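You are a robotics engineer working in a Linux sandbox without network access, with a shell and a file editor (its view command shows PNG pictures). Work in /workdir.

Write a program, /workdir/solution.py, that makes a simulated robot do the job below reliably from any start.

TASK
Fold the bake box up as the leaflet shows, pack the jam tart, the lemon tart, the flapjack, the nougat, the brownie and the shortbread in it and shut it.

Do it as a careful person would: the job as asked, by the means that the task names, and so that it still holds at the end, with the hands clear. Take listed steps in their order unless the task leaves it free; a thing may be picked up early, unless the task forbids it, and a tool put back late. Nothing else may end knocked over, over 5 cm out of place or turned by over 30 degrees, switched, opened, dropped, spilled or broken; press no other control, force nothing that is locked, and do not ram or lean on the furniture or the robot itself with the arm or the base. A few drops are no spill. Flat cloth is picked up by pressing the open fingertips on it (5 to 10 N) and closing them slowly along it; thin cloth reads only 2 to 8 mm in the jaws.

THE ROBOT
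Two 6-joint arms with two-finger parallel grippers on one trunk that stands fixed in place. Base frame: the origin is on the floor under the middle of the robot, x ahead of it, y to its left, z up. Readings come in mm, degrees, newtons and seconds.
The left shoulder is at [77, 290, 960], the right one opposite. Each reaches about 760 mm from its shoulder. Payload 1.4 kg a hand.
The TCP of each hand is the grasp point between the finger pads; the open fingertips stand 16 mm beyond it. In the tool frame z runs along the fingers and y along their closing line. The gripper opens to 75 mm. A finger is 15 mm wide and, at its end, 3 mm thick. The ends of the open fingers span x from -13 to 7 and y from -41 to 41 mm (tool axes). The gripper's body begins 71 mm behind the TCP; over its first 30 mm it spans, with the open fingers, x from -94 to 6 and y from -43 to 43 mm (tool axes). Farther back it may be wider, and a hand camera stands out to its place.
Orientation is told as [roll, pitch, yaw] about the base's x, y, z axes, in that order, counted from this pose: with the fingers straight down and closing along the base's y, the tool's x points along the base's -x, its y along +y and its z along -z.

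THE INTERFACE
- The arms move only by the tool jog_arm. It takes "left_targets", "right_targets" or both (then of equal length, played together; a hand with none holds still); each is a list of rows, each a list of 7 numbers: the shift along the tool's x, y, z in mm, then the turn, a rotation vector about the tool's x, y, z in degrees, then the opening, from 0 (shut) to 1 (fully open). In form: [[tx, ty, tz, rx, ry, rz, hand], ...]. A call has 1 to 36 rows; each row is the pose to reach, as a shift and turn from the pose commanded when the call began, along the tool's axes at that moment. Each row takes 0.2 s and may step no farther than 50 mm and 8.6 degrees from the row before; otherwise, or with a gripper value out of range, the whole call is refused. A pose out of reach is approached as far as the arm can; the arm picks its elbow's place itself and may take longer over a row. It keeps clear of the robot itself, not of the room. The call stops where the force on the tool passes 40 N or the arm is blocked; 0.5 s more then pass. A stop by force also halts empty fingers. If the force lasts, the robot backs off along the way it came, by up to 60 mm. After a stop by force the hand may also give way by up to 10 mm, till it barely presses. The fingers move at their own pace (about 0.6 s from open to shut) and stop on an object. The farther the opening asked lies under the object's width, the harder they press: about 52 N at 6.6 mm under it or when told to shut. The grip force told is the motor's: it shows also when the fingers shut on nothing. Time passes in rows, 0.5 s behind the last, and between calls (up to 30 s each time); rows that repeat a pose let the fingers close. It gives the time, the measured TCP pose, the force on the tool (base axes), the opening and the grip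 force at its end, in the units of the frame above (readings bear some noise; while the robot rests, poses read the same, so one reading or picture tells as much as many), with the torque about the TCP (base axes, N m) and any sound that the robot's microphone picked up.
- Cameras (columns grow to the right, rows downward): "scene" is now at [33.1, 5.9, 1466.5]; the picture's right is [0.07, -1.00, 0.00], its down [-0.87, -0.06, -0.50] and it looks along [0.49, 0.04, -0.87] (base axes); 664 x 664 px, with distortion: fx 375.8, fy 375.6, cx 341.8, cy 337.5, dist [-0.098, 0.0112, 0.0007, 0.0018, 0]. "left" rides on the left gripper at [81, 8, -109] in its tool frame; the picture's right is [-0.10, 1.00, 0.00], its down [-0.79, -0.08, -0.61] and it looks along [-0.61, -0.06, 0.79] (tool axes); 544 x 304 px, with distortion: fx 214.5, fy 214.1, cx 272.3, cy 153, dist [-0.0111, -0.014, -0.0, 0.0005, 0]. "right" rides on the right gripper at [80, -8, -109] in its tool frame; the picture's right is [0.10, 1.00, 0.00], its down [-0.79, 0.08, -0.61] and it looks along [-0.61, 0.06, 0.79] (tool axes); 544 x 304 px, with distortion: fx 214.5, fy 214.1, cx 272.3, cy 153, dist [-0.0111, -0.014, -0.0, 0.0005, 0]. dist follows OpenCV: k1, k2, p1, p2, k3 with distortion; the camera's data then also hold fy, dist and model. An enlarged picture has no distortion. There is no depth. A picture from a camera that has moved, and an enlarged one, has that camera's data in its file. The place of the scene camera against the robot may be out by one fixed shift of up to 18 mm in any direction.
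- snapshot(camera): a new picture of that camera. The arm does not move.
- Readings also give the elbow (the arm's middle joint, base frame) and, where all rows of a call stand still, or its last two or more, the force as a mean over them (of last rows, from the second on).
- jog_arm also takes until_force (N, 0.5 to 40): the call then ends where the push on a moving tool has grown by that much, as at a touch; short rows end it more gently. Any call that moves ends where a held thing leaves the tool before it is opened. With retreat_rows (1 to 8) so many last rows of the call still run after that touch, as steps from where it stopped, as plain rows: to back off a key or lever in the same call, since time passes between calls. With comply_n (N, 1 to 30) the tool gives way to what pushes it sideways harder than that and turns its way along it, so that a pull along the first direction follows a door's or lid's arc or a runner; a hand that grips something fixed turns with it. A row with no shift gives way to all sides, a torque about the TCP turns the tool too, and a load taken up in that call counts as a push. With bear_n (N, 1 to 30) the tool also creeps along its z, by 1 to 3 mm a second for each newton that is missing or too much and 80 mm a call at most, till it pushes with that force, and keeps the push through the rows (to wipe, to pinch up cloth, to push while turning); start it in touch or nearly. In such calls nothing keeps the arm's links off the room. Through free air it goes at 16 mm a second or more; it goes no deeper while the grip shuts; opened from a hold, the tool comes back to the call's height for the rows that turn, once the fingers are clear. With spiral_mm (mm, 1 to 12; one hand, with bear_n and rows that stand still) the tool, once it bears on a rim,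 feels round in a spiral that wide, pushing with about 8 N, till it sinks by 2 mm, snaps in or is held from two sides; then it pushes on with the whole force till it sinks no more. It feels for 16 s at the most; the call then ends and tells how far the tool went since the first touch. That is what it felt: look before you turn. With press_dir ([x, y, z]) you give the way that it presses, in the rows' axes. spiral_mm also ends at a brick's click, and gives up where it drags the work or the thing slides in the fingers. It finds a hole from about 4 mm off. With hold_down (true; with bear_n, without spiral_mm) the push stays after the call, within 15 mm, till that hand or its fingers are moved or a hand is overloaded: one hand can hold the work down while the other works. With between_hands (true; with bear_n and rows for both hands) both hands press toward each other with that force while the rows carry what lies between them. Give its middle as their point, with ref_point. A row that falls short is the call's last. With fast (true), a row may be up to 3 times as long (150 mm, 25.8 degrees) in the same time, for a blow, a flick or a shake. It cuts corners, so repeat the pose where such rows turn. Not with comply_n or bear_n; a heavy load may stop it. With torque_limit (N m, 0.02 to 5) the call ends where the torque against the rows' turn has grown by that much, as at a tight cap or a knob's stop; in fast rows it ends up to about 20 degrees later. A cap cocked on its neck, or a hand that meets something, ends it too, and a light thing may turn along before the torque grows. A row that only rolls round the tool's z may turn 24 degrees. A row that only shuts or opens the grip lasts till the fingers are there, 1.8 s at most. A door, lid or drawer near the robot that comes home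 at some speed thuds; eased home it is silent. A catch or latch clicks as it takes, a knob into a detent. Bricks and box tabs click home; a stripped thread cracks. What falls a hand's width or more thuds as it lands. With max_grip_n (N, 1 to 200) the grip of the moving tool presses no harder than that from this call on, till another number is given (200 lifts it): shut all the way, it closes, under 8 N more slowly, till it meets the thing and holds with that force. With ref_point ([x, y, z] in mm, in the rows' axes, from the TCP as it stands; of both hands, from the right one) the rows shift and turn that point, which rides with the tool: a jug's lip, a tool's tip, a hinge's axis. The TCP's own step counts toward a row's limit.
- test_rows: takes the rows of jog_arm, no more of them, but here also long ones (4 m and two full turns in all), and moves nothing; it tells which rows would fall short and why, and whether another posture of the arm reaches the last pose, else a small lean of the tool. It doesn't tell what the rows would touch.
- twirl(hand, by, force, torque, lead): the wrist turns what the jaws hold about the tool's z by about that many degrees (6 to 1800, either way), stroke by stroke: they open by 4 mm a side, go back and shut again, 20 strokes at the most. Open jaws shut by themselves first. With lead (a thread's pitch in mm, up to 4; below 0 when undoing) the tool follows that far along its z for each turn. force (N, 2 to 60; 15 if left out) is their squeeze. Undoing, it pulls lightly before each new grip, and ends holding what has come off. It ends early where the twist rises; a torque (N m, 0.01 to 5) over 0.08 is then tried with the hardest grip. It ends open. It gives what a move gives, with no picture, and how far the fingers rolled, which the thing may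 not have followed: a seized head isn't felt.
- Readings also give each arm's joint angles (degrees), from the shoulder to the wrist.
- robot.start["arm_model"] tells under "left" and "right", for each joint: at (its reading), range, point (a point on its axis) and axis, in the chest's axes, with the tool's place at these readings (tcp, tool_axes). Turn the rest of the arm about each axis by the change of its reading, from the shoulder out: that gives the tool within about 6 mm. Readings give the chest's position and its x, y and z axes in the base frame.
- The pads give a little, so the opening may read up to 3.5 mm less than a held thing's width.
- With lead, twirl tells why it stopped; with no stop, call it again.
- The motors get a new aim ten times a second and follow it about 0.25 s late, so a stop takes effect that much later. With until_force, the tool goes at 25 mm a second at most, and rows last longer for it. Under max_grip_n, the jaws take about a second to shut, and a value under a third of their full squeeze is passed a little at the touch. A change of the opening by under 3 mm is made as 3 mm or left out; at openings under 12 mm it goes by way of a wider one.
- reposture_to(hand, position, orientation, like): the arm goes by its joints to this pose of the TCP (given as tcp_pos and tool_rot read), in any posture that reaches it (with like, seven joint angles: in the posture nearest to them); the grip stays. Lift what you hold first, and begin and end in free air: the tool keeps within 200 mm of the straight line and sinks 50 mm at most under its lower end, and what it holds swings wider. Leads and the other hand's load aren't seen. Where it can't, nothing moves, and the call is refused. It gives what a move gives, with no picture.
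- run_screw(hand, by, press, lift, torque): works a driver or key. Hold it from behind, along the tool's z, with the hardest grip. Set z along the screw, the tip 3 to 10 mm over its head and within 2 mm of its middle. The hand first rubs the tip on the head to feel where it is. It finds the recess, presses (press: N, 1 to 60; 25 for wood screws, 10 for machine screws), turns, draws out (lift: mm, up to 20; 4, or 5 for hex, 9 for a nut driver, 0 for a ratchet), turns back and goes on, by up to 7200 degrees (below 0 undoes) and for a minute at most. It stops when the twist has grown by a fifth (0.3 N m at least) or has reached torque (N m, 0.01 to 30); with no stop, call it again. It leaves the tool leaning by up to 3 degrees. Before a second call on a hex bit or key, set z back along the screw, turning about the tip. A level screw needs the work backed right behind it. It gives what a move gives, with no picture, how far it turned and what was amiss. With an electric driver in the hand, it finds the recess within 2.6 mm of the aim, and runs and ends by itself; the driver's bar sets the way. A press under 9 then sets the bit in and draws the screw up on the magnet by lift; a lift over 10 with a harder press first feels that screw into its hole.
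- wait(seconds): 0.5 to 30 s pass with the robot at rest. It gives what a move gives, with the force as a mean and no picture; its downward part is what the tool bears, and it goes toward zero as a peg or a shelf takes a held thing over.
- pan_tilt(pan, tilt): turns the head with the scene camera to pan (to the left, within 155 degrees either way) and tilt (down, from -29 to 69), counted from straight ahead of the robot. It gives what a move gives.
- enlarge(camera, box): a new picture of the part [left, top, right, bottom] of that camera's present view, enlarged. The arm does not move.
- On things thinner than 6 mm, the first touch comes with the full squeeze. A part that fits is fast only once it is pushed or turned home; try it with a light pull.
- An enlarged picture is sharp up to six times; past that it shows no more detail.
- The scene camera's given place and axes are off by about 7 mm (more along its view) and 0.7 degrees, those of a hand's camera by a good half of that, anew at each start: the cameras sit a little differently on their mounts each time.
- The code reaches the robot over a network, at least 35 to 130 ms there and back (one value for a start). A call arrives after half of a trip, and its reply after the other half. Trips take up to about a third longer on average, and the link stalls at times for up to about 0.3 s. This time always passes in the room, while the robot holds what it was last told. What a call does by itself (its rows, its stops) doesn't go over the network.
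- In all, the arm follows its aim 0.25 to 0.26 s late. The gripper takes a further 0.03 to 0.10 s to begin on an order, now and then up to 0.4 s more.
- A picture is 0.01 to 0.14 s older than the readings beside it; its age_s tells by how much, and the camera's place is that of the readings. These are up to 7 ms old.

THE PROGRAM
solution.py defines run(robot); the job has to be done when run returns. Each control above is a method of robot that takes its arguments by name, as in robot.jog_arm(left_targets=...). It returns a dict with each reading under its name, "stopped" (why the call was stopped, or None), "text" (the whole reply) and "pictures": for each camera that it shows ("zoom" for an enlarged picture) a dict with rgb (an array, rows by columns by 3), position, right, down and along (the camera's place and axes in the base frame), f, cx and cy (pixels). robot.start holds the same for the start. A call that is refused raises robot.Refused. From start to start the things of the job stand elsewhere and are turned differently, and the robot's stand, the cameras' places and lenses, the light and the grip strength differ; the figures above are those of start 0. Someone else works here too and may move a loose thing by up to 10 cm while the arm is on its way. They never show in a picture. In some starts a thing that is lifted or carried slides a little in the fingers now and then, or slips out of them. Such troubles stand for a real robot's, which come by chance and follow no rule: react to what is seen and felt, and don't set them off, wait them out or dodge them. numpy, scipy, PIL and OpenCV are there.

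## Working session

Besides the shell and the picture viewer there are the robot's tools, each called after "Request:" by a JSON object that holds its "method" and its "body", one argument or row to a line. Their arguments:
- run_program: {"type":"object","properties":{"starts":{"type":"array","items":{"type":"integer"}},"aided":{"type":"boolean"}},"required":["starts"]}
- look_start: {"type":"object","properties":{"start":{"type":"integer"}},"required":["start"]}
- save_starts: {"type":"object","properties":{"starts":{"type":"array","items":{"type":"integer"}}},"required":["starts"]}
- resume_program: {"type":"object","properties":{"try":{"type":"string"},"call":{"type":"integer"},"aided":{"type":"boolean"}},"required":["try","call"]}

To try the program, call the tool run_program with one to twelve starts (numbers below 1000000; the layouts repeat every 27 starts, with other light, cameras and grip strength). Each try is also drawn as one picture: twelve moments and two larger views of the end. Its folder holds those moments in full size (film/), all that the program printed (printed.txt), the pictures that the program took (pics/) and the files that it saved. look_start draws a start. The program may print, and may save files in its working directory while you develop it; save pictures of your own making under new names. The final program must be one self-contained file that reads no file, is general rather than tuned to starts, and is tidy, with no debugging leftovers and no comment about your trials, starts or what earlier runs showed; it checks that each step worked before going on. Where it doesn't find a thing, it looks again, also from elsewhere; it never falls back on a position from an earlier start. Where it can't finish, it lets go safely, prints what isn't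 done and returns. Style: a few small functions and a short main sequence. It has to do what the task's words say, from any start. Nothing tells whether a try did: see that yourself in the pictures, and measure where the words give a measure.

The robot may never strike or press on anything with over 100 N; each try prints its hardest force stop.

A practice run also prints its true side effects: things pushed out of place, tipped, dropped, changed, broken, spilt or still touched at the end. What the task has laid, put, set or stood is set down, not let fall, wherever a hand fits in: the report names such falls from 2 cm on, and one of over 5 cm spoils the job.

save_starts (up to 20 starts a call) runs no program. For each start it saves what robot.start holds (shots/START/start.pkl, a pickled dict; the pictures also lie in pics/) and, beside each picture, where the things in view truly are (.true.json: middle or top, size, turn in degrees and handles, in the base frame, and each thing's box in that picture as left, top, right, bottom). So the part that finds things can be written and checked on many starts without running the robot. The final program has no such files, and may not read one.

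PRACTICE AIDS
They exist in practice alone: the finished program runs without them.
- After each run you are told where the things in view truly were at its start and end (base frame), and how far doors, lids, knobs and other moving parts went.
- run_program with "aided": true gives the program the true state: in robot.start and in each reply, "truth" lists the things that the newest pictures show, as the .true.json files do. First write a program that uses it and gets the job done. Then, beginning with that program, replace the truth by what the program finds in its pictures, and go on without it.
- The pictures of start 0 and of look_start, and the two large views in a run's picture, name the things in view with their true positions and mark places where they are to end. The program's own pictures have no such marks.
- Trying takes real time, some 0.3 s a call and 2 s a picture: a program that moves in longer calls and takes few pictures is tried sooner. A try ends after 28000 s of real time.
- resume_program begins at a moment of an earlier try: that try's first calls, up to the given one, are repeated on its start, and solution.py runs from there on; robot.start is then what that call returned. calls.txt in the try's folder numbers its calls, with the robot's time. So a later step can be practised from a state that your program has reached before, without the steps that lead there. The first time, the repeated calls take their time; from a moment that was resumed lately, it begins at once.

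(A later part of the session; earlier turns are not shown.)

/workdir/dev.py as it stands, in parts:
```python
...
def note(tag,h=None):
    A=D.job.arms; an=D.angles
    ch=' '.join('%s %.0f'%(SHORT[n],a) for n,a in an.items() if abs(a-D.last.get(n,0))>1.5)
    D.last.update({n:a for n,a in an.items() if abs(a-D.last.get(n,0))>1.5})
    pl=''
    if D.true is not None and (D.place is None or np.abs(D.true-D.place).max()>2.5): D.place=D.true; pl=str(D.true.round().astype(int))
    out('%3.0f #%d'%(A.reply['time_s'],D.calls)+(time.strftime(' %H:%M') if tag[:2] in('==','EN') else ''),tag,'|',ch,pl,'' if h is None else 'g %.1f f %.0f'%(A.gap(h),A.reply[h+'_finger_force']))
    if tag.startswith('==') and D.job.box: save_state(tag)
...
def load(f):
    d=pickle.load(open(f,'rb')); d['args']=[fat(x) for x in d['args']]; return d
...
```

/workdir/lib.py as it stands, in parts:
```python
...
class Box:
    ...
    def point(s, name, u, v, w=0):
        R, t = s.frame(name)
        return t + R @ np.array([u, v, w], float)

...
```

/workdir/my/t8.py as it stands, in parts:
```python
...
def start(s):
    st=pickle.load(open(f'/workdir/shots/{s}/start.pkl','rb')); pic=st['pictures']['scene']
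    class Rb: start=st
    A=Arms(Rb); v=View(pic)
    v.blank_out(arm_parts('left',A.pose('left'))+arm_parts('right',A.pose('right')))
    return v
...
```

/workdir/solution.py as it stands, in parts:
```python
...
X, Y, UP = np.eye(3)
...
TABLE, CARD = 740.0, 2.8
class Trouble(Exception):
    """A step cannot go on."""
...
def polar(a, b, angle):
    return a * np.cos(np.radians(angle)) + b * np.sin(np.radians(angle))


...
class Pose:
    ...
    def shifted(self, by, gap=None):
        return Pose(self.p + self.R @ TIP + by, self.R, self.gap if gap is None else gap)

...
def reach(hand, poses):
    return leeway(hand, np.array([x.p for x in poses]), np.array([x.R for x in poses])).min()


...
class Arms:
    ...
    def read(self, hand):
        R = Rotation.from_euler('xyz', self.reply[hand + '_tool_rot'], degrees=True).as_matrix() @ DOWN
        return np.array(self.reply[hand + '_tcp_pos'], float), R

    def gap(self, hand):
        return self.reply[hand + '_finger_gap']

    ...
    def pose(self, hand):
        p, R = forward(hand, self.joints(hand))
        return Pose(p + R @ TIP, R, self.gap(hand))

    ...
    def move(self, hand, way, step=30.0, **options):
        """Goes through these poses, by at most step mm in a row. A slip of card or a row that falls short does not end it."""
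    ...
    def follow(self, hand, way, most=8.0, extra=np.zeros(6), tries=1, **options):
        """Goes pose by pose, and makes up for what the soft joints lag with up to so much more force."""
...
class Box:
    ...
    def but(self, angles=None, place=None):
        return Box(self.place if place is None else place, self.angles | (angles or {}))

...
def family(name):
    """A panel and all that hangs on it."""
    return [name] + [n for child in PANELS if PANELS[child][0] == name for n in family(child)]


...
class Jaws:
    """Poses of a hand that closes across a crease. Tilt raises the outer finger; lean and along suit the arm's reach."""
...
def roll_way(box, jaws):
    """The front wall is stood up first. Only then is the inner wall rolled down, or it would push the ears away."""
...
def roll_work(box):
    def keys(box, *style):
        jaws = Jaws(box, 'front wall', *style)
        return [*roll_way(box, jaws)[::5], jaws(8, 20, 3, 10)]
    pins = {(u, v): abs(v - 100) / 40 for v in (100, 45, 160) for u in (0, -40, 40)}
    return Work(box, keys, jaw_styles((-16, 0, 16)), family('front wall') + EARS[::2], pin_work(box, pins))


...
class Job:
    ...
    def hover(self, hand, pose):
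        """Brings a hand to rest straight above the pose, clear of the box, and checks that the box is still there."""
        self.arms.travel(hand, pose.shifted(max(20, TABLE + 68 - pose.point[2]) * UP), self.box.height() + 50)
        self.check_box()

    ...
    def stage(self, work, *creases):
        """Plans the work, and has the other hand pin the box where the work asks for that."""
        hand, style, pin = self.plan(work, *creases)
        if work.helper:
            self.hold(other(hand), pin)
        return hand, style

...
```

```bash
cd /workdir; for f in $(grep -l dragged runs/086*/log.txt runs/085*/log.txt runs/079*/log.txt runs/08[0-4]*/log.txt 2>/dev/null); do echo "# $f"; grep -E "rolled|squeezed|dragged|  press |loose|click" $f | sed 's/^ *[0-9]* #[0-9]* *//; s/.*click.*/CLICK/' | cut -c1-70 | head -12 | tr '\n' ';'; echo; done | cut -c1-520 | head -90
```

```text
# runs/086_start193/log.txt
rolled | LFE 90 IW 47 WT 98 FW 88 RFE 90  g 32.8 f 2;squeezed 15.4 | IW 104 WT 76 LID 9 BW -7 [390  92 -13   2] g 8.6 f 36;dragged 2.9 | FW 91 LID 0 BW -0  g 12.7 f 19;squeezed 16.0 | LID 10 BW -8  g 8.6 f 44;dragged 3.2 | IW 103 WT 78 LID 0 BW -0  g 12.7 f 19;squeezed 16.4 | LID 9 BW -7  g 8.6 f 42;CLICK;dragged 2.8 | LID 0 BW -0  g 12.7 f 17;loose | IW 100 LID 3 BW -4  g 30.4 f 0;
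# runs/086_start203/log.txt
rolled | IW 33 WT 98 FW 88 RFE 90  g 32.5 f 2;squeezed 15.9 | IW 104 WT 77 FW 90 BW 2 [394  99 -14   2] g 8.7 f 52;CLICK;dragged 7.4 | IW 101 WT 80 BW -0  g 13.3 f 18;loose |   g 30.2 f 0;
# runs/086_start211/log.txt
rolled | RFE 90 WT 98 FW 88 IW 29  g 32.1 f 1;squeezed 18.1 | WT 78 FW 90 IW 103 LID 5  g 8.6 f 51;CLICK;dragged 7.6 | WT 80 IW 101 BW -0 LID 0  g 12.9 f 16;loose | IW 99  g 30.3 f 0;
# runs/086_start213/log.txt
rolled | RFE 90 FW 88 LFE 90 WT 89 IW 53  g 32.1 f 2;squeezed 20.0 | LID 3 FW 90 WT 74 IW 106  g 8.8 f 34;CLICK;dragged 10.6 | LID 0 WT 80 IW 101  g 11.7 f 18;loose |   g 30.1 f 0;
# runs/086_start214/log.txt
rolled | FW 89 WT 83 IW 82 LFE 90 LS 90  g 32.4 f 2;squeezed 10.1 | WT 72 IW 109 BW -5 LID 6  g 8.5 f 51;dragged 1.3 | FW 90 WT 77 IW 103 BW -0 LID 0  g 10.0 f 18;squeezed 9.4 | BW -4 LID 5  g 8.5 f 56;dragged 0.8 | BW -0 LID 0  g 10.0 f 17;squeezed 9.9 | BW -5 LID 6  g 8.5 f 56;dragged 1.0 | BW -0 LID 0  g 10.0 f 17;loose | IW 101  g 29.8 f 0;press 2 [ -6.    5.  -10.2] | RFE 90 RS 90  ;press 2 [-4.2  5.7 -9.5] |   ;press 9 [-16.3  21.1 -37.6] |   ;CLICK;
# runs/086_start215/log.txt
rolled | WT 97 FW 89 IW 59 RFE 90  g 32.3 f 1;squeezed 12.6 | WT 75 IW 105 BW 2 [362 135  -9   3] g 8.7 f 42;CLICK;dragged 1.6 | WT 79 FW 90 IW 101 BW -0 [363 137  -8   0] g 13.7 f 16;loose |   g 29.4 f 0;
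# runs/086_start224/log.txt
rolled | IW 35 LFE 91 WT 99 FW 91  g 31.4 f 1;squeezed 18.0 | IW 107 WT 73 LID 3 BW -2  g 8.8 f 28;CLICK;dragged 8.3 | IW 101 WT 80 LID 0 BW -0  g 12.7 f 19;loose |   g 29.5 f 0;
# runs/086_start236/log.txt
rolled | LFE 90 WT 98 IW 61 FW 89 RFE 90  g 32.2 f 2;squeezed 15.1 | WT 73 IW 107 BW -3 LID 4  g 8.8 f 26;dragged 7.8 | WT 77 IW 103 FW 90 BW -0 LID 0  g 12.5 f 16;squeezed 15.8 | WT 79 IW 102 BW -5 LID 7  g 8.6 f 44;CLICK;dragged 7.9 | BW -0 LID 0  g 12.5 f 18;loose | IW 99 BW -4 LID 3  g 29.6 f 0;
# runs/086_start239/log.txt
rolled | LFE 90 FW 90 WT 98 IW 54 RFE 90  g 31.7 f 2;squeezed 15.8 | WT 71 IW 109 BW -10 LID 12 [500  53 -61   1] g 8.6 f 4;dragged 2.6 | WT 76 IW 104 BW -0 LID 0  g 11.5 f 20;squeezed 15.8 | WT 74 IW 106 BW -10 LID 11  g 8.6 f 50;CLICK;dragged 3.3 | WT 79 IW 102 BW -0 LID 0  g 12.2 f 18;loose | IW 100 BW -6 LID 4  g 30.2 f 0;
# runs/086_start241/log.txt
rolled | FW 89 WT 82 IW 84 LFE 90  g 31.5 f 1;squeezed 11.9 | WT 76 IW 105 BW -4 LID 6  g 8.7 f 47;dragged 1.1 | FW 90 WT 79 IW 102 BW -0 LID 0  g 9.9 f 21;squeezed 10.8 | WT 77 IW 104 BW -5 LID 6  g 8.7 f 56;dragged 0.9 | WT 79 IW 102 BW -0 LID 0  g 10.2 f 18;squeezed 10.8 | WT 77 IW 104 BW -5 LID 6  g 8.7 f 56;dragged 0.5 | BW -0 LID 0  g 9.9 f 20;loose | WT 78 IW 100  g 29.7 f 0;CLICK;press 2 [-2.3 -1.7  0.4] | WT 81 IW 98 RFE 90  ;
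# runs/086_start242/log.txt
rolled | IW 60 WT 97 FW 89 LFE 90 RFE 90  g 32.4 f 1;squeezed 16.1 | IW 107 WT 73 LID 10 BW -8 [331 150  -4   2] g 8.4 f 51;dragged 2.3 | FW 90 LID 0 BW -0  g 12.9 f 15;squeezed 15.6 | IW 105 WT 75 LID 8 BW -6  g 8.7 f 36;dragged 2.3 | IW 103 WT 77 LID 0 BW -0  g 12.9 f 16;squeezed 16.5 | LID 9 BW -7  g 8.7 f 37;CLICK;dragged 2.4 | IW 102 WT 79 LID 0 BW -0  g 12.9 f 16;loose | LID 3 BW -4  g 29.7 f 0;
# runs/085_start201/log.txt
rolled | FW 90 WT 98 IW 30 RFE 90  g 32.9 f 2;squeezed 16.7 | BW -3 LID 5 WT 75 IW 105  g 8.7 f 28;CLICK;dragged 2.5 | BW -0 LID 0 WT 80 IW 100  g 12.2 f 19;loose |   g 29.6 f 0;
# runs/085_start202/log.txt
rolled | LFE 91 IW 42 WT 98 FW 90 LS 90 RFE 90  g 32.2 f 2;squeezed 16.3 | IW 105 WT 75 BW 2 [362 123  -6   3] g 8.5 f 50;CLICK;dragged 6.7 | IW 101 WT 80 BW -0 [362 123  -6   0] g 13.2 f 17;loose |   g 29.8 f 0;
# runs/085_start203/log.txt
rolled | IW 55 WT 97 FW 88 RFE 90 LFE 90  g 32.2 f 1;squeezed 12.8 | IW 108 WT 72 BW 2 [375 105  -2   3] g 8.4 f 52;dragged 1.8 | IW 105 WT 75 FW 90 BW -0 [378 108  -1   0] g 12.2 f 18;squeezed 14.9 | WT 77 LID 2 BW 2 [374 102  -2   4] g 8.7 f 47;CLICK;dragged 2.0 | IW 101 WT 79 LID 0 BW -0 [378 106   0   0] g 12.8 f 18;loose | IW 100  g 29.9 f 0;
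# runs/085_start204/log.txt
rolled | IW 57 WT 96 FW 88 RFE 90 LFE 90  g 32.9 f 1;squeezed 13.7 | IW 107 WT 73 BW 2 [387  99 -10   4] g 8.6 f 48;dragged 1.4 | IW 104 WT 76 FW 90 BW -0 [391 102  -8   0] g 13.1 f 16;squeezed 14.8 | BW 3 [387  98 -10   4] g 8.7 f 39;CLICK;dragged 1.4 | IW 102 WT 78 BW -0 [392 101  -8   0] g 12.9 f 19;loose |   g 30.6 f 0;
# runs/085_start205/log.txt
rolled | LFE 90 IW 48 WT 97 FW 88  g 33.6 f 2;squeezed 16.1 | IW 106 WT 75 BW -4 LID 6  g 8.8 f 27;CLICK;dragged 5.2 | IW 101 WT 80 FW 90 RFE 90 BW -0 LID 0  g 12.6 f 17;loose |   g 29.5 f 0;
# runs/085_start206/log.txt
rolled | RFE 90 FW 90 WT 98 IW 36 LFE 90  g 32.0 f 2;squeezed 16.9 | WT 74 BW -2 IW 106 LID 3  g 8.6 f 54;CLICK;dragged 6.2 | WT 80 BW -0 IW 101 LID 0  g 12.5 f 19;
# runs/085_start207/log.txt
rolled | RFE 90 FW 90 WT 98 IW 44 LFE 90  g 33.0 f 2;squeezed 16.5 | WT 75 IW 105 BW -4 LID 6  g 8.8 f 29;CLICK;dragged 5.6 | WT 80 IW 100 BW -0 LID 0  g 13.0 f 16;loose |   g 29.9 f 0;
# runs/085_start208/log.txt
rolled | FW 89 WT 92 IW 69 LFE 90  g 32.5 f 2;squeezed 15.2 | WT 75 IW 106 BW -5 LID 7  g 8.7 f 38;dragged 2.5 | FW 91 BW -0 LID 0  g 11.9 f 18;squeezed 15.9 | WT 76 BW -6 LID 8  g 8.7 f 48;dragged 2.5 | IW 103 BW -0 LID 0  g 11.9 f 20;squeezed 15.5 | BW -6 LID 8  g 8.7 f 41;dragged 2.4 | WT 78 BW -0 LID 0  g 12.2 f 18;loose | IW 101 BW -3 LID 2  g 29.6 f 0;press 2 [-1.6 -0.1  1.3] | RFE 90  ;CLICK;press 9 [-2.  -0.1  0.2] | WT 81 IW 98  ;
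# runs/085_start209/log.txt
rolled | WT 98 IW 61 FW 89 LFE 90  g 32.5 f 2;squeezed 15.5 | WT 73 IW 107 BW -6 LID 7  g 8.4 f 50;dragged 7.7 | WT 77 IW 103 FW 90 BW -0 LID 0  g 12.0 f 14;squeezed 16.1 | BW -6 LID 7 [358 200   9   1] g 8.7 f 50;dragged 7.7 | WT 79 IW 102 BW -0 LID 0  g 12.3 f 18;squeezed 16.9 | BW -5 LID 7  g 8.7 f 49;CLICK;rolled | WT 80 IW 98  g 32.8 f 1;squeezed 15.8 | LID 7  g 8.7 f 37;dragged 8.1 | WT 82 BW -0 LID 0  g 12.6 f 17;loose | IW 97 BW -4 LID 3  g 29.4 f 0;
# runs/085_start210/log.txt
rolled | FW 89 WT 89 IW 73 RFE 90  g 30.9 f 2;squeezed 14.3 | WT 72 IW 108 LID 8 BW -6  g 8.8 f 31;dragged 1.4 | FW 90 LID 0 BW -0  g 12.6 f 16;squeezed 15.8 | LID 10 BW -8 [347 128  -7   2] g 8.6 f 46;dragged 1.5 | WT 75 IW 105 LID 0 BW -0  g 12.8 f 21;squeezed 16.4 | LID 10 BW -8  g 8.6 f 39;dragged 1.6 | WT 78 IW 102 LID 0 BW -0  g 12.8 f 20;loose | LID 3 BW -4  g 30.0 f 0;CLICK;press 2 [-1.  -1.2  4.3] | WT 81 IW 98 LS 90  ;
# runs/085_start211/log.txt
rolled | RFE 90 WT 98 FW 88 IW 28  g 33.1 f 0;squeezed 17.9 | WT 76 FW 90 IW 104 LID 3  g 8.8 f 26;CLICK;dragged 8.5 | WT 80 IW 101 LID 0  g 12.6 f 18;
# runs/085_start212/log.txt
rolled | FW 88 WT 98 IW 45 RFE 90  g 32.8 f 2;squeezed 17.1 | FW 90 WT 72 IW 108 BW -11 LID 12 [482  62 -65   1] g 8;dragged 6.7 | WT 75 IW 105 BW -0 LID 0  g 14.0 f 17;squeezed 17.4 | WT 78 IW 102 BW -9 LID 10  g 8.7 f 34;CLICK;dragged 6.4 | BW -0 LID 0  g 14.0 f 19;loose | IW 100 BW -5 LID 4  g 30.2 f 0;
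# runs/079_start135/log.txt
rolled | LFE 90 IW 42 WT 98 FW 88 RFE 90  g 31.6 f 1;squeezed 17.3 | IW 108 WT 72 FW 90 BW -7 LID 9  g 8.7 f 38;dragged 2.9 | IW 103 WT 77 BW -0 LID 0  g 12.8 f 19;squeezed 16.7 | BW -7 LID 9 [368 133 -10   2] g 8.7 f 38;CLICK;dragged 3.1 | IW 102 WT 79 BW -0 LID 0  g 12.8 f 18;loose | IW 100 BW -4 LID 3  g 30.4 f 0;
# runs/079_start136/log.txt
rolled | LFE 90 WT 98 FW 88 IW 40 RFE 90  g 31.7 f 2;squeezed 18.5 | WT 78 FW 90 IW 102 BW -6 LID 8  g 8.6 f 59;CLICK;dragged 7.0 | BW -0 LID 0  g 12.5 f 21;loose | IW 99 BW -4 LID 3  g 29.4 f 0;
# runs/079_start139/log.txt
rolled | IW 60 WT 93 LFE 90 FW 88  g 32.2 f 2;squeezed 13.9 | IW 108 WT 72 BW 3 [402  66 -18   3] g 8.6 f 50;dragged 2.8 | IW 102 WT 78 FW 91 BW -0 [403  67 -17   0] g 14.2 f 16;squeezed 13.7 | IW 104 WT 76 BW 2 [401  64 -18   4] g 8.6 f 43;CLICK;dragged 2.8 | IW 101 WT 80 BW -0 [403  65 -17   0] g 13.9 f 18;loose |   g 30.5 f 0;
# runs/079_start141/log.txt
rolled | FW 90 WT 98 IW 43  g 32.2 f 2;squeezed 17.0 | BW -8 LID 10 WT 72 IW 108  g 8.5 f 54;dragged 2.6 | BW -0 LID 0 WT 78 IW 102  g 14.0 f 20;squeezed 16.4 | BW -7 LID 9  g 8.8 f 37;CLICK;dragged 2.9 | BW -0 LID 0  g 14.0 f 16;loose | BW -4 LID 3 IW 99  g 29.5 f 0;
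# runs/079_start142/log.txt
rolled | LFE 90 FW 89 WT 98 IW 39  g 32.3 f 2;squeezed 16.4 | WT 78 IW 102 BW -4 LID 5  g 8.6 f 57;CLICK;dragged 6.1 | FW 90 BW -0 LID 0  g 12.8 f 19;
# runs/079_start143/log.txt
rolled | IW 42 LFE 90 WT 98 FW 88  g 32.5 f 1;squeezed 17.4 | IW 104 WT 77 LID 4 BW -2  g 8.9 f 27;CLICK;dragged 6.2 | IW 101 WT 80 FW 90 LID 0 BW -0  g 12.9 f 16;
# runs/079_start145/log.txt
rolled | IW 33 WT 99 FW 90 RFE 90  g 31.9 f 1;squeezed 19.1 | LFE 90 IW 104 WT 76 LID 3 BW -2  g 8.8 f 31;CLICK;dragged 11.5 | IW 100 WT 80 LID 0 BW -0  g 12.0 f 20;loose |   g 30.0 f 0;
# runs/079_start147/log.txt
rolled | LFE 90 FW 89 WT 98 IW 42 RFE 90  g 32.4 f 1;squeezed 18.7 | BW -3 LID 5 WT 78 IW 102 [369 123  -9   2] g 8.8 f 29;CLICK;dragged 5.2 | BW -0 FW 90 LID 0 WT 81 IW 100  g 12.3 f 20;loose |   g 30.2 f 0;
# runs/079_start151/log.txt
rolled | LFE 90 IW 43 WT 98 FW 88  g 31.8 f 2;squeezed 16.9 | IW 108 WT 72 FW 90 BW -7 LID 8  g 8.4 f 46;CLICK;dragged 5.8 | IW 101 WT 80 BW -0 LID 0  g 12.8 f 18;loose | BW -4 LID 3  g 29.8 f 0;
# runs/079_start153/log.txt
rolled | RFE 90 IW 43 WT 98 FW 88  g 32.9 f 2;squeezed 15.8 | IW 107 WT 73 FW 90 BW -7 LID 9 [350 125 -10   2] g 8.9;dragged 3.6 | LFE 90 BW -0 LID 0  g 12.9 f 18;squeezed 16.3 | BW -7 LID 9  g 8.5 f 43;dragged 4.0 | IW 103 WT 77 BW -0 LID 0  g 13.3 f 17;squeezed 16.3 | BW -6 LID 8  g 8.9 f 37;CLICK;dragged 3.6 | IW 101 WT 80 BW -0 LID 0  g 13.3 f 17;loose | BW -3 LID 2  g 29.6 f 0;
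# runs/079_start156/log.txt
rolled | WT 82 FW 89 IW 83 RFE 90  g 31.7 f 2;squeezed 17.7 | WT 70 IW 110 LID 6 BW -5 [ 436  164 -152    2] g 8.6 f;dragged 7.2 | WT 76 FW 90 IW 104 LID 0 BW -0  g 11.5 f 19;squeezed 17.6 | LID 7 BW -5  g 8.6 f 51;dragged 6.2 | LID 0 BW -0  g 11.9 f 17;squeezed 18.1 | LID 7 BW -5 [ 434  167 -152    2] g 8.6 f 54;dragged 5.4 | WT 78 IW 103 LID 0 BW -0  g 11.9 f 18;loose |   g 30.2 f 0;CLICK;press 2 [0.6 0.8 3.6] | WT 81 IW 98  ;
# runs/079_start160/log.txt
rolled | IW 66 RBE 88 [469  96  21   0] g 31.3 f 1;squeezed 13.1 | FW 90 WT 70 IW 111 RFE 90 RBE 112 [466 120  21   1] g ;dragged 2.2 | WT 75 IW 106 RBE 83 [464 123  22   0] g 10.2 f 17;squeezed 12.4 |  [463 120  21   1] g 8.5 f 56;dragged 1.7 | WT 77 IW 104  g 10.0 f 18;squeezed 12.2 | WT 75 IW 105 BW -2  g 8.5 f 56;dragged 1.4 | BW 0 [460 123  22   0] g 10.0 f 18;loose | IW 102  g 29.8 f 0;press 2 [-2.7  0.4 -1. ] | WT 80 IW 99  ;CLICK;press 9 [-3.2  0.4 -3.2] |   ;
# runs/081_start164/log.txt
rolled | FW 88 WT 98 IW 31 RFE 90  g 33.2 f 2;squeezed 17.4 | WT 74 IW 106 BW -6 LID 8 [382 118 -12   1] g 8.8 f 38;CLICK;dragged 5.3 | FW 91 WT 80 IW 101 BW -0 LID 0  g 12.5 f 20;loose | BW -3 LID 3  g 30.5 f 0;
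# runs/081_start165/log.txt
rolled | RFE 90 FW 89 WT 93 IW 68 LFE 90  g 32.0 f 1;squeezed 14.0 | WT 75 IW 106 BW 2 [354 178   2   3] g 8.6 f 37;dragged 4.8 | FW 90 WT 78 IW 103 BW -0 [355 178   2   0] g 13.4 f 16;CLICK;squeezed 15.5 | WT 80 IW 100 BW 2 [353 174   2   3] g 8.6 f 38;dragged 4.3 | BW -0 [356 178   3   0] g 13.0 f 19;loose |   g 29.6 f 0;
# runs/081_start171/log.txt
rolled | FW 90 WT 98 RFE 90 IW 41  g 33.3 f 1;squeezed 18.3 | WT 75 IW 106 LFE 90 BW -3 LID 5  g 8.8 f 32;CLICK;dragged 5.3 | WT 80 IW 101 BW -0 LID 0  g 13.3 f 20;loose |   g 29.9 f 0;
# runs/081_start175/log.txt
rolled | LFE 90 IW 45 WT 97 FW 88 LS 90 RFE 90  g 32.8 f 1;squeezed 16.6 | IW 105 WT 76 [371 121  -7   3] g 8.4 f 55;CLICK;dragged 6.8 | IW 101 WT 80 FW 90 [371 121  -7   0] g 13.6 f 19;loose |   g 29.6 f 0;
# runs/081_start176/log.txt
rolled | IW 25 WT 98 FW 90 LFE 90 RFE 90  g 33.0 f 1;squeezed 20.5 | IW 110 WT 71 LID 3  g 8.8 f 33;CLICK;dragged 11.2 | IW 101 WT 80 LID 0  g 12.0 f 16;loose |   g 30.0 f 0;
# runs/081_start179/log.txt
rolled | RFE 90 FW 88 WT 98 IW 43 LFE 90  g 32.8 f 1;squeezed 14.1 | WT 78 IW 102 BW 2  g 8.6 f 54;CLICK;dragged 6.4 | FW 90 BW -0  g 13.0 f 18;loose | IW 100  g 29.6 f 0;
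# runs/081_start181/log.txt
rolled | RFE 90 FW 89 WT 96 IW 63 LFE 90  g 32.2 f 1;squeezed 17.3 | WT 77 IW 103 [379 181   0   1] g 8.6 f 43;CLICK;dragged 9.3 | FW 90 WT 80 IW 101  g 12.2 f 19;loose |   g 30.0 f 0;
# runs/081_start183/log.txt
rolled | FW 89 WT 97 IW 57 RFE 90 LFE 90 LS 90  g 32.5 f 2;squeezed 6.8 | WT 74 IW 106  g 8.6 f 45;CLICK;dragged 0.9 | FW 90 WT 79 IW 101  g 10.4 f 18;loose | IW 100  g 29.8 f 0;
# runs/081_start184/log.txt
rolled | RFE 90 FW 88 WT 97 IW 52  g 32.8 f 1;squeezed 19.5 | WT 70 IW 110 BW -3 LID 7 [339 158   0   4] g 9.9 f 36;dragged 3.5 | FW 91 WT 74 IW 106 BW -0 LFE 90 LID 0 [339 157   0   0] ;squeezed 16.4 | BW -8 LID 9  g 8.6 f 43;dragged 3.6 | WT 78 IW 103 BW -0 LID 0  g 12.7 f 16;squeezed 17.1 | BW -8 LID 10  g 8.7 f 44;CLICK;dragged 3.6 | WT 79 IW 101 BW -0 LID 0  g 12.3 f 17;loose | BW -4 LID 3  g 29.6 f 0;
# runs/081_start185/log.txt
rolled | LFE 90 FW 88 WT 98 IW 46 RFE 90  g 32.8 f 2;squeezed 16.0 | WT 73 BW -8 IW 107 LID 9 [428  69 -22   2] g 8.7 f 37;CLICK;dragged 3.5 | FW 90 WT 79 BW -0 IW 102 LID 0  g 12.7 f 17;loose | BW -4 IW 100 LID 3  g 29.5 f 0;
```

```bash
cd /workdir; for f in $(grep -l dragged runs/086*/log.txt runs/085*/log.txt runs/079*/log.txt runs/08[0-4]*/log.txt 2>/dev/null); do echo -n "${f:5:12} "; sed -n '/== raise_front/,/== square/p' $f | grep -E "plan [-0-9]* (left|right)|pinched|carried" | sed 's/^ *[0-9]* #[0-9]* *//; s/((.*|//' | cut -c1-70 | tr '\n' ';'; sed -n '/== lock_front/,/rolled/p' $f | grep -E "plan [-0-9]* (left|right)" | sed 's/^ *[0-9]* #[0-9]* *//; s/((.*|//'| head -1 | cut -c1-40 ; done | cut -c1-220; sed -n 1,200p src/b_box.py | grep -n "def bend" -A8
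```

```text
086_start193 plan 15 right (-1, -20, -50)    ;pinched | IW 15 WT 74  g 2.6 f 24;carried | IW -6 WT 17 FW 80 LS 79 RFE 87 [427 155 -52   0] g 2.6 f 24;plan 25 right (-1, 0, 0)    
086_start203 plan 15 right (-1, -20, -50)    ;pinched | IW 7 WT 84  g 2.9 f 17;carried | IW -1 WT 6 FW 87 RFE 89 [375 181 -42   0] g 2.9 f 17;plan 25 right (-1, 0, 0)    
086_start211 plan 10 right (-1, -20, -50)    ;pinched | WT 81 IW 11 BW 0  g 2.6 f 51;carried | RFE 88 WT 5 FW 85 IW 1 [346 233 -42   0] g 2.3 f 51;plan 23 right (-1, 0, 0)    
086_start213 plan 13 left (1, 20, 50)    ;pinched | WT 78 IW 13  g 3.1 f 21;carried | RS 80 FW 76 LFE 88 WT 15 IW 1 [ 393  193 -126    0] g 2.9 f ;plan 24 left (1, 0, 16)    
086_start214 plan 8 right (-1, 30, 50)    ;pinched | WT 80 IW 9  g 2.4 f 29;carried | FW 72 WT 23 IW -5 LFE 85 RS 80 [411 201  33   0] g 2.5 f 31;plan 17 right (-1, 20, 16)    
086_start215 plan 12 right (-1, -20, -50)    ;pinched | WT 72 IW 17  g 2.3 f 39;carried | WT 19 FW 77 IW -6 RFE 88  g 2.3 f 38;plan 21 right (-1, 0, 16)    
086_start224 plan 15 right (-1, -20, -50)    ;pinched | IW 18 WT 71  g 2.6 f 18;carried | IW -8 WT 19 FW 79 RFE 88 [445  39 -51   0] g 2.6 f 18;plan 25 right (-1, 0, -16)    
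086_start236 plan 8 right (-1, 30, 50)    ;pinched | WT 83  g 2.3 f 50;carried | LFE 86 WT 20 IW 0 FW 70 RS 78 [422 256  15   0] g 2.3 f 50;plan 5 right (-1, 20, 0)    
086_start239 plan 15 right (-1, -20, -50)    ;pinched | WT 73 IW 16  g 2.5 f 31;carried | LS 78 FW 77 WT 19 IW -6 RFE 86 [503  54 -61   0] g 2.5 f 31;plan 19 right (-1, 0, 0)    
086_start241 plan 6 right (-1, 30, 50)    ;pinched | WT 82  g 2.7 f 25;carried | FW 68 WT 22 IW 1 RS 80 [429 183  34   0] g 2.7 f 26;plan 17 right (-1, 20, 16)    
086_start242 plan 10 right (-1, -20, -50)    ;pinched | IW 11 WT 79  g 2.4 f 27;carried | IW -7 WT 19 FW 78 RFE 87 LS 83 [357 227 -45   0] g 2.4 f 27;plan 23 right (-1, 0, 0)    
085_start201 plan 15 right (-1, -20, -50)    ;pinched | WT 81  g 2.9 f 17;carried | FW 86 WT 5 IW 1 RFE 89 [383 104 -38   0] g 2.9 f 16;plan 23 right (-1, 0, -16)    
085_start202 plan 15 right (-1, -20, -50)    ;pinched | IW 16 WT 74  g 2.0 f 55;carried | IW -7 WT 17 FW 80 RFE 88 [398 146 -44   0] g 2.0 f 55;plan 25 right (-1, 0, 16)    
085_start203 plan 15 right (-1, -20, -50)    ;pinched | IW 10 WT 81  g 2.9 f 18;carried | IW -0 WT 10 FW 82 RFE 88 LS 79 [373 111 -40   0] g 2.6 f 18;plan 25 right (-1, 0, 0)    
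085_start204 plan 15 right (-1, -20, -50)    ;pinched | IW 5 WT 86  g 2.9 f 13;carried | IW -4 WT 12 FW 83 RFE 89 LS 78 [385 151 -39   0] g 2.9 f 13;plan 25 right (-1, 0, 0)    
085_start205 plan 15 right (-1, -20, -50)    ;pinched | IW 18 WT 72  g 2.4 f 30;carried | IW -5 WT 18 FW 78 LS 77 RFE 87 [435 105 -56   0] g 2.4 f 30;plan 25 right (-1, 0, 0)    
085_start206 plan 15 right (-1, -20, -50)    ;pinched | WT 82 IW 10  g 3.1 f 14;carried | RFE 88 FW 82 WT 12 IW -2 [383 192 -46   0] g 2.9 f 13;plan 25 right (-1, 0, 16)    
085_start207 plan 15 right (-1, -20, -50)    ;pinched | WT 68 IW 22  g 2.4 f 20;carried | RFE 88 FW 84 WT 16 IW -9 LS 81  g 2.4 f 20;plan 24 right (-1, 0, 0)    
085_start208 plan 4 right (1, 20, 50)    ;pinched | WT 71 IW 20  g 2.0 f 51;carried | RS 80 RFE 86 FW 75 WT 20 IW -4 LFE 87  g 2.0 f 52;plan 18 right (-1, 10, 16)    
085_start209 plan 8 right (-1, 30, 50)    ;pinched | WT 83  g 2.5 f 39;carried | WT 18 IW 0 FW 72 LFE 85 RS 80 [420 258  18   0] g 2.5 f 39;plan 14 right (-1, 20, 0)    
085_start210 plan 15 left (1, 20, 50)    ;pinched | WT 76 IW 13  g 3.1 f 16;carried | FW 75 WT 16 IW 0 [ 381  160 -135    0] g 3.1 f 15;plan 25 right (-1, 0, 0)    
085_start211 plan 10 right (-1, -20, -50)    ;pinched | WT 82  g 2.7 f 25;carried | RFE 90 RS 83 WT 4 FW 87 IW 1  g 2.6 f 24;plan 24 right (-1, 0, 0)    
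085_start212 plan 15 right (-1, -20, -50)    ;pinched | WT 79 IW 10  g 2.5 f 29;carried | LS 84 FW 74 WT 23 IW -7 [484  66 -65   0] g 2.5 f 29;plan 18 right (1, -10, -16)    
079_start135 plan 15 right (-1, -20, -50)    ;pinched | IW 6 WT 84  g 2.7 f 23;carried | IW -3 WT 13 FW 81 LS 78 RFE 87 [424 155 -49   0] g 2.7 f 23;plan 25 right (-1, 0, 0)    
079_start136 plan 13 right (-1, -20, -50)    ;pinched | WT 80 IW 12  g 3.2 f 16;carried | LS 78 WT 7 FW 85 IW -1 RFE 89 [441 124 -59   0] g 2.9 f 14;plan 25 right (-1, 0, 0)    
079_start139 plan 15 right (-1, -20, -50)    ;pinched | IW 17 WT 72  g 2.4 f 27;carried | IW -6 WT 20 FW 77 RFE 87 [469 108 -56   0] g 2.4 f 27;plan 25 right (-1, 0, 0)    
079_start141 plan 14 right (-1, -20, -50)    ;pinched | WT 82 IW 10  g 2.8 f 23;carried | FW 82 WT 9 IW -0 RFE 89  g 2.8 f 22;plan 17 right (1, -20, -16)    
079_start142 plan 15 right (-1, -20, -50)    ;pinched | WT 72 IW 18  g 2.2 f 42;carried | FW 82 WT 16 IW -8 RFE 88  g 2.2 f 42;plan 25 right (-1, 0, 0)    
079_start143 plan 15 right (-1, -20, -50)    ;pinched | IW 12 WT 78  g 3.2 f 14;carried | IW -1 WT 13 FW 80 RFE 88  g 2.9 f 11;plan 25 right (-1, 0, 0)    
079_start145 plan 15 right (-1, -20, -50)    ;pinched | IW 10 WT 81  g 2.9 f 19;carried | IW -1 WT 8 FW 85 RFE 89 [448 106 -53   0] g 2.7 f 18;plan 25 right (-1, 0, 0)    
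079_start147 plan 14 right (-1, -20, -50)    ;pinched | WT 86 IW 5  g 2.7 f 22;carried | FW 80 WT 14 IW -3 RFE 88 [375 182 -38   0] g 2.7 f 23;plan 25 right (-1, 0, -16)    
079_start151 plan 15 right (-1, -20, -50)    ;pinched | IW 6 WT 84  g 2.8 f 20;carried | IW -3 WT 11 FW 83 LS 80 RFE 89  g 2.8 f 19;plan 25 right (-1, 0, 0)    
079_start153 plan 15 right (-1, -20, -50)    ;pinched | IW 16 WT 75  g 2.2 f 28;carried | RFE 89 IW -7 WT 17 FW 81  g 2.2 f 28;plan 23 right (-1, 0, -16)    
079_start156 plan 15 left (1, 20, 50)    ;pinched | WT 74 IW 14  g 2.5 f 23;carried | WT 24 FW 70 IW -2 [ 391  134 -134    0] g 2.5 f 25;plan 25 left (1, 0, 0)    
079_start160 plan 8 right (-1, 30, 50)    ;pinched | WT 79 IW 10  g 2.4 f 30;carried | FW 71 WT 24 IW -4 [457 210  31   0] g 2.2 f 56;plan 16 right (-1, 20, 16)    
081_start164 plan 15 right (-1, -20, -50)    ;pinched | WT 87 IW 4  g 2.5 f 40;carried | FW 79 WT 14 IW -2 RFE 88 [423 177 -51   0] g 2.5 f 40;plan 24 right (-1, 0, 0)    
081_start165 plan 9 left (1, 20, 50)    ;pinched | WT 71 IW 19  g 2.4 f 23;carried | RFE 85 RS 82 FW 68 WT 24 IW 0 [416 217 -98   0] g 2.8 f 24;plan 21 right (-1, 10, 16)    
081_start171 plan 15 right (-1, -20, -50)    ;pinched | WT 85 IW 6  g 2.6 f 21;carried | FW 84 WT 10 RFE 89 IW -3 [371 172 -42   0] g 2.6 f 20;plan 23 right (-1, 0, 0)    
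081_start175 plan 15 right (-1, -20, -50)    ;pinched | IW 16 WT 74  g 2.0 f 55;carried | IW -8 WT 16 FW 82 LS 78 RFE 88  g 2.0 f 54;plan 25 right (-1, 0, 16)    
081_start176 plan 15 right (-1, -20, -50)    ;pinched | IW 10 WT 81  g 2.8 f 22;carried | IW 0 WT 8 FW 83 LS 87 [383 104 -44   0] g 2.8 f 21;plan 25 right (-1, 0, 0)    
081_start179 plan 15 right (-1, -20, -50)    ;pinched | WT 86 IW 5  g 2.9 f 17;carried | RFE 88 RS 80 FW 84 WT 11 IW -4 [371 134 -45   0] g 2.9 f 16;plan 25 right (-1, 0, 0)    
081_start181 plan 9 left (1, 20, 50)    ;pinched | WT 70 IW 22  g 2.2 f 51;carried | RFE 85 FW 72 WT 20 IW 0 LFE 86 LS 84 [456 184 -92   0] g 2.2;plan 15 right (-1, 20, -16)    
081_start183 plan 8 right (-1, 30, 50)    ;pinched | WT 85 IW 4  g 2.2 f 57;carried | FW 77 WT 14 IW -1 LFE 86 RS 81 [372 164  37   0] g 2.2 f 57;plan 17 right (-1, 20, 0)    
081_start184 plan 9 right (-1, -20, -50)    ;pinched | WT 28 IW 64  g 2.3 f 51;carried | RFE 89 FW 88 WT 10 IW -10  g 2.1 f 51;plan 23 right (-1, 0, 16)    
081_start185 plan 15 right (-1, -20, -50)    ;pinched | WT 71 IW 18  g 2.4 f 31;carried | LS 79 FW 77 WT 19 IW -6 RFE 86 [493 104 -62   0] g 2.2 f 31;plan 25 right (-1, 0, 16)    
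081_start186 plan 8 right (-1, 30, 50)    ;pinched | WT 78 IW 11  g 2.3 f 42;carried | FW 71 WT 25 IW -4 [385 196  44   0] g 2.3 f 43;plan 21 right (-1, 10, 0)    
081_start188 plan 12 right (-1, -20, -50)    ;pinched | WT 76 IW 13  g 2.5 f 20;carried | WT 20 FW 74 IW -2 RFE 86 [367 220 -44   0] g 2.5 f 20;plan 21 right (-1, 10, 0)    
084_start189 plan 15 right (-1, -20, -50)    ;pinched | WT 84 LS 88  g 2.5 f 52;carried | IW 0 WT 12 FW 78 RFE 87 [453 104 -59   0] g 2.2 f 52;plan 25 right (-1, 0, 0)    
084_start190 plan 15 right (-1, -20, -50)    ;pinched | IW 10 WT 81  g 2.9 f 20;carried | IW -0 WT 8 FW 84 [454 132 -56   0] g 2.7 f 18;plan 25 right (-1, 0, 0)    
084_start191 plan 15 right (-1, -20, -50)    ;pinched | WT 82 IW 9  g 2.8 f 29;carried | FW 81 WT 10 IW -0 RFE 87 [425 152 -52   0] g 2.4 f 28;plan 23 right (-1, 0, -16)    
084_start192 plan 7 right (-1, -20, -50)    ;pinched | IW 13 WT 79  g 3.1 f 20;carried | IW 0 WT 13 FW 78  g 2.6 f 18;plan 20 right (-1, 10, 16)    
084_start194 plan 4 right (1, 10, 50)    ;pinched | IW 12 WT 78  g 2.6 f 24;carried | IW -2 WT 1 FW 90 LFE 90 RFE 85 LS 86  g 2.6 f 24;plan 19 right (-1, 10, 0)    
084_start195 plan 15 right (-1, -20, -50)    ;pinched | WT 83  g 2.4 f 54;carried | FW 83 WT 7 IW 0  g 2.2 f 54;plan 15 right (-1, -10, -16)    
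084_start196 plan 15 right (-1, -20, -50)    ;pinched | WT 79  g 2.5 f 57;carried | FW 79 WT 11 IW 2 RFE 87 [448  63 -59   0] g 2.2 f 57;plan 25 right (-1, 0, 0)    
084_start197 plan 15 right (-1, -20, -50)    ;pinched | IW 8 WT 83  g 2.8 f 23;carried | IW -0 WT 12 FW 80 RFE 87 [440 110 -55   0] g 2.8 f 23;plan 25 right (-1, 0, 0)    
084_start198 plan 15 right (-1, -20, -50)    ;pinched | WT 83  g 2.4 f 57;carried | FW 82 WT 9 RFE 88 IW 1 LS 79 [380 178 -48   0] g 2.2 f 57;plan 25 right (-1, 0, 16)    
084_start199 plan 15 right (-1, -20, -50)    ;pinched | IW 4 WT 87  g 2.3 f 54;carried | IW -2 WT 10 FW 83 RFE 88  g 2.3 f 53;plan 25 right (-1, 0, 0)    
084_start200 plan 15 right (-1, -20, -50)    ;pinched | WT 84  g 2.5 f 36;carried | FW 81 WT 10 IW -1 RFE 87 [408  96 -46   0] g 2.5 f 36;plan 25 right (-1, 0, 0)    
64:    def bend(self, name):
65-        """A flap's angle; the two creases of the wall top count as one."""
66-        return self.angles[name] + (self.angles['inner wall'] if name == 'wall top' else 0)
67-
68-    def loose(self):
69-        """The creases that do not keep their angle exactly: the folded ones, and the ears on a folded side."""
70-        folded = {name for name in PANELS if abs(self.bend(name)) > 4}
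71-        return [name for name in PANELS if name in folded or PANELS[name][0] in folded & {*SIDES, 'wall top'}]
72-
```

```bash
cd /workdir; cp solution.py my/solution_096.py; python3 -c "
import json;print(json.load(open('/workdir/runs/096_start345/pics/000_scene.json'))['f'])" 2>/dev/null || cat runs/096_start345/pics/000_scene.json | head -c 600
cat > my/exp_lock.py <<'E'
import sys,json; sys.path.insert(0,'/workdir')
import dev, core
from dev import *
from dev import note
F=json.load(open('/workdir/runs/096_start345/pics/000_scene.json'))
class S: link=26
def roll_pose(jaws, wall, fold, force=(0, 0), play=7):
    links = (47.2, wall), (6.7, wall + min(fold, 95)), (np.interp(fold,[120,142],[S.link,26]), wall + fold), (CARD / 2, wall + fold - 90)
    tip = CARD / 2 * Y + sum(length * polar(-X, Y, angle) for length, angle in links)
    chord = tip - 26 * polar(-X, Y, wall) + (CARD / 2 + play) * X
    return jaws(*tip[:2], -min(np.degrees(np.arctan2(chord[1], chord[0])), 50), min(75,np.linalg.norm(chord)), force)
def scoop_pose(jaws, gap):
    return jaws(-47.2 - 4*(S.link>26) - 0.78 * gap, 0, -0.2 * gap, gap, (0, 7), finger=1)
def roll_front(job):
    arms = job.arms
    hand, style = job.stage(roll_work(job.box), 'front wall', 'wall top')
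    jaws = Jaws(job.box, 'front wall', *style)
    way = roll_way(job.box, jaws)
    job.hover(hand, way[0].shifted(10 * UP + 15 * jaws.out))
    arms.follow(hand, way, 8, tries=3)
    note('  rolled', hand)
    way = [roll_pose(jaws, 90, fold, (1, force), play) for fold, force, play in np.linspace((142, 13, 3), (160, 5, -1), 8)]
    for grip,lever,push in ((16,9,14),(28,18,18),(42,21,22),(60,24,24),(28,18,26)):
        way += [jaws(-CARD / 2, 26, tilt, 9.5, (1, 2), finger=1, squeeze=8) for tilt in (4, 0, -4, -8, -11, -11, -11, -8, -5, -2, 0, 0)]
        arms.move(hand, way, max_grip_n=60)
        note('  squeezed %.1f' % (arms.pose(hand).point[2] - TABLE), hand)
        way, height, down = [], arms.pose(hand).point[2] - TABLE, 7.3 < arms.gap(hand) < 11
        drag = [jaws(-CARD / 2, height - 4, tilt, 9.5, (1, push), finger=1, squeeze=8) for tilt in range(0,lever+1,3)]
        drag = drag[:1] + [pose for pose in drag if reach(hand, [pose]) > -3]
        if len(drag)>5:
            arms.move(hand, drag[:5], max_grip_n=grip); note('  half %.1f'% (arms.pose(hand).point[2] - TABLE),hand); drag=drag[5:]
        arms.move(hand, drag + drag[-1:] * 3, max_grip_n=grip)
        note('  dragged %d n%d %.1f F%.0f' % (grip,len(drag),arms.pose(hand).point[2] - TABLE,np.linalg.norm(arms.reply[hand+'_force'])), hand)
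        if arms.clicks >= 2 and grip>30:
            break
    loose = jaws(3.2, 24, 0, 30 if down else 72, finger=0)
    arms.move(hand, [loose] * 4 + [loose.shifted(55 * UP)], 12)
    note('  loose', hand); S.link=26
    if not down:
        raise Trouble('the inner wall does not go down')
    job.box = job.box.but(dict.fromkeys(family('front wall'), 90))
core.roll_pose,core.roll_front,core.scoop_pose=roll_pose,roll_front,scoop_pose
plain=core.steps
def steps(job):
    for s in plain(job):
        if s[0] is core.lock_front: core.TRIES=2
        yield s
        if s[0] is core.lock_front: return
def run(robot):
    p=robot.start['pictures']['scene']
    if abs(p['cx']-F['cx'])+abs(p['cy']-F['cy'])>0.15: S.link=34+6*(int(p['cx']*10)%2)
    print('link',S.link)
    dev.run(robot,False,steps)
E
cp my/exp_lock.py solution.py; python3 -c "import solution; print(solution.F['cx'],solution.F['cy'])"
```

```text
369.9
341.8 337.5
```

```bash
cd /workdir; for d in runs/086_start214 runs/086_start241 runs/079_start160 runs/079_start156 runs/085_start210 runs/085_start208 runs/081_start183; do python3 -c "
import json;j=json.load(open('$d/pics/000_scene.json'));print('$d',j['f'],j['cx'])"; done; python3 - <<'E'
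s=open('/workdir/my/exp_lock.py').read()
s=s.replace("abs(p['cx']-F['cx'])+abs(p['cy']-F['cy'])>0.15: S.link=34+6*(int(p['cx']*10)%2)","abs(p['f']-F['f'])>0.08: S.link=34+6*(int(p['f']*10)%2)")
open('/workdir/my/exp_lock.py','w').write(s)
E
cp my/exp_lock.py solution.py; python3 -c "import solution"
```

```text
runs/086_start214 406.3 341.8
runs/086_start241 406.5 341.8
runs/079_start160 387.8 341.8
runs/079_start156 403.2 341.8
runs/085_start210 363.8 341.8
runs/085_start208 384.4 341.8
runs/081_start183 337.2 341.8
```

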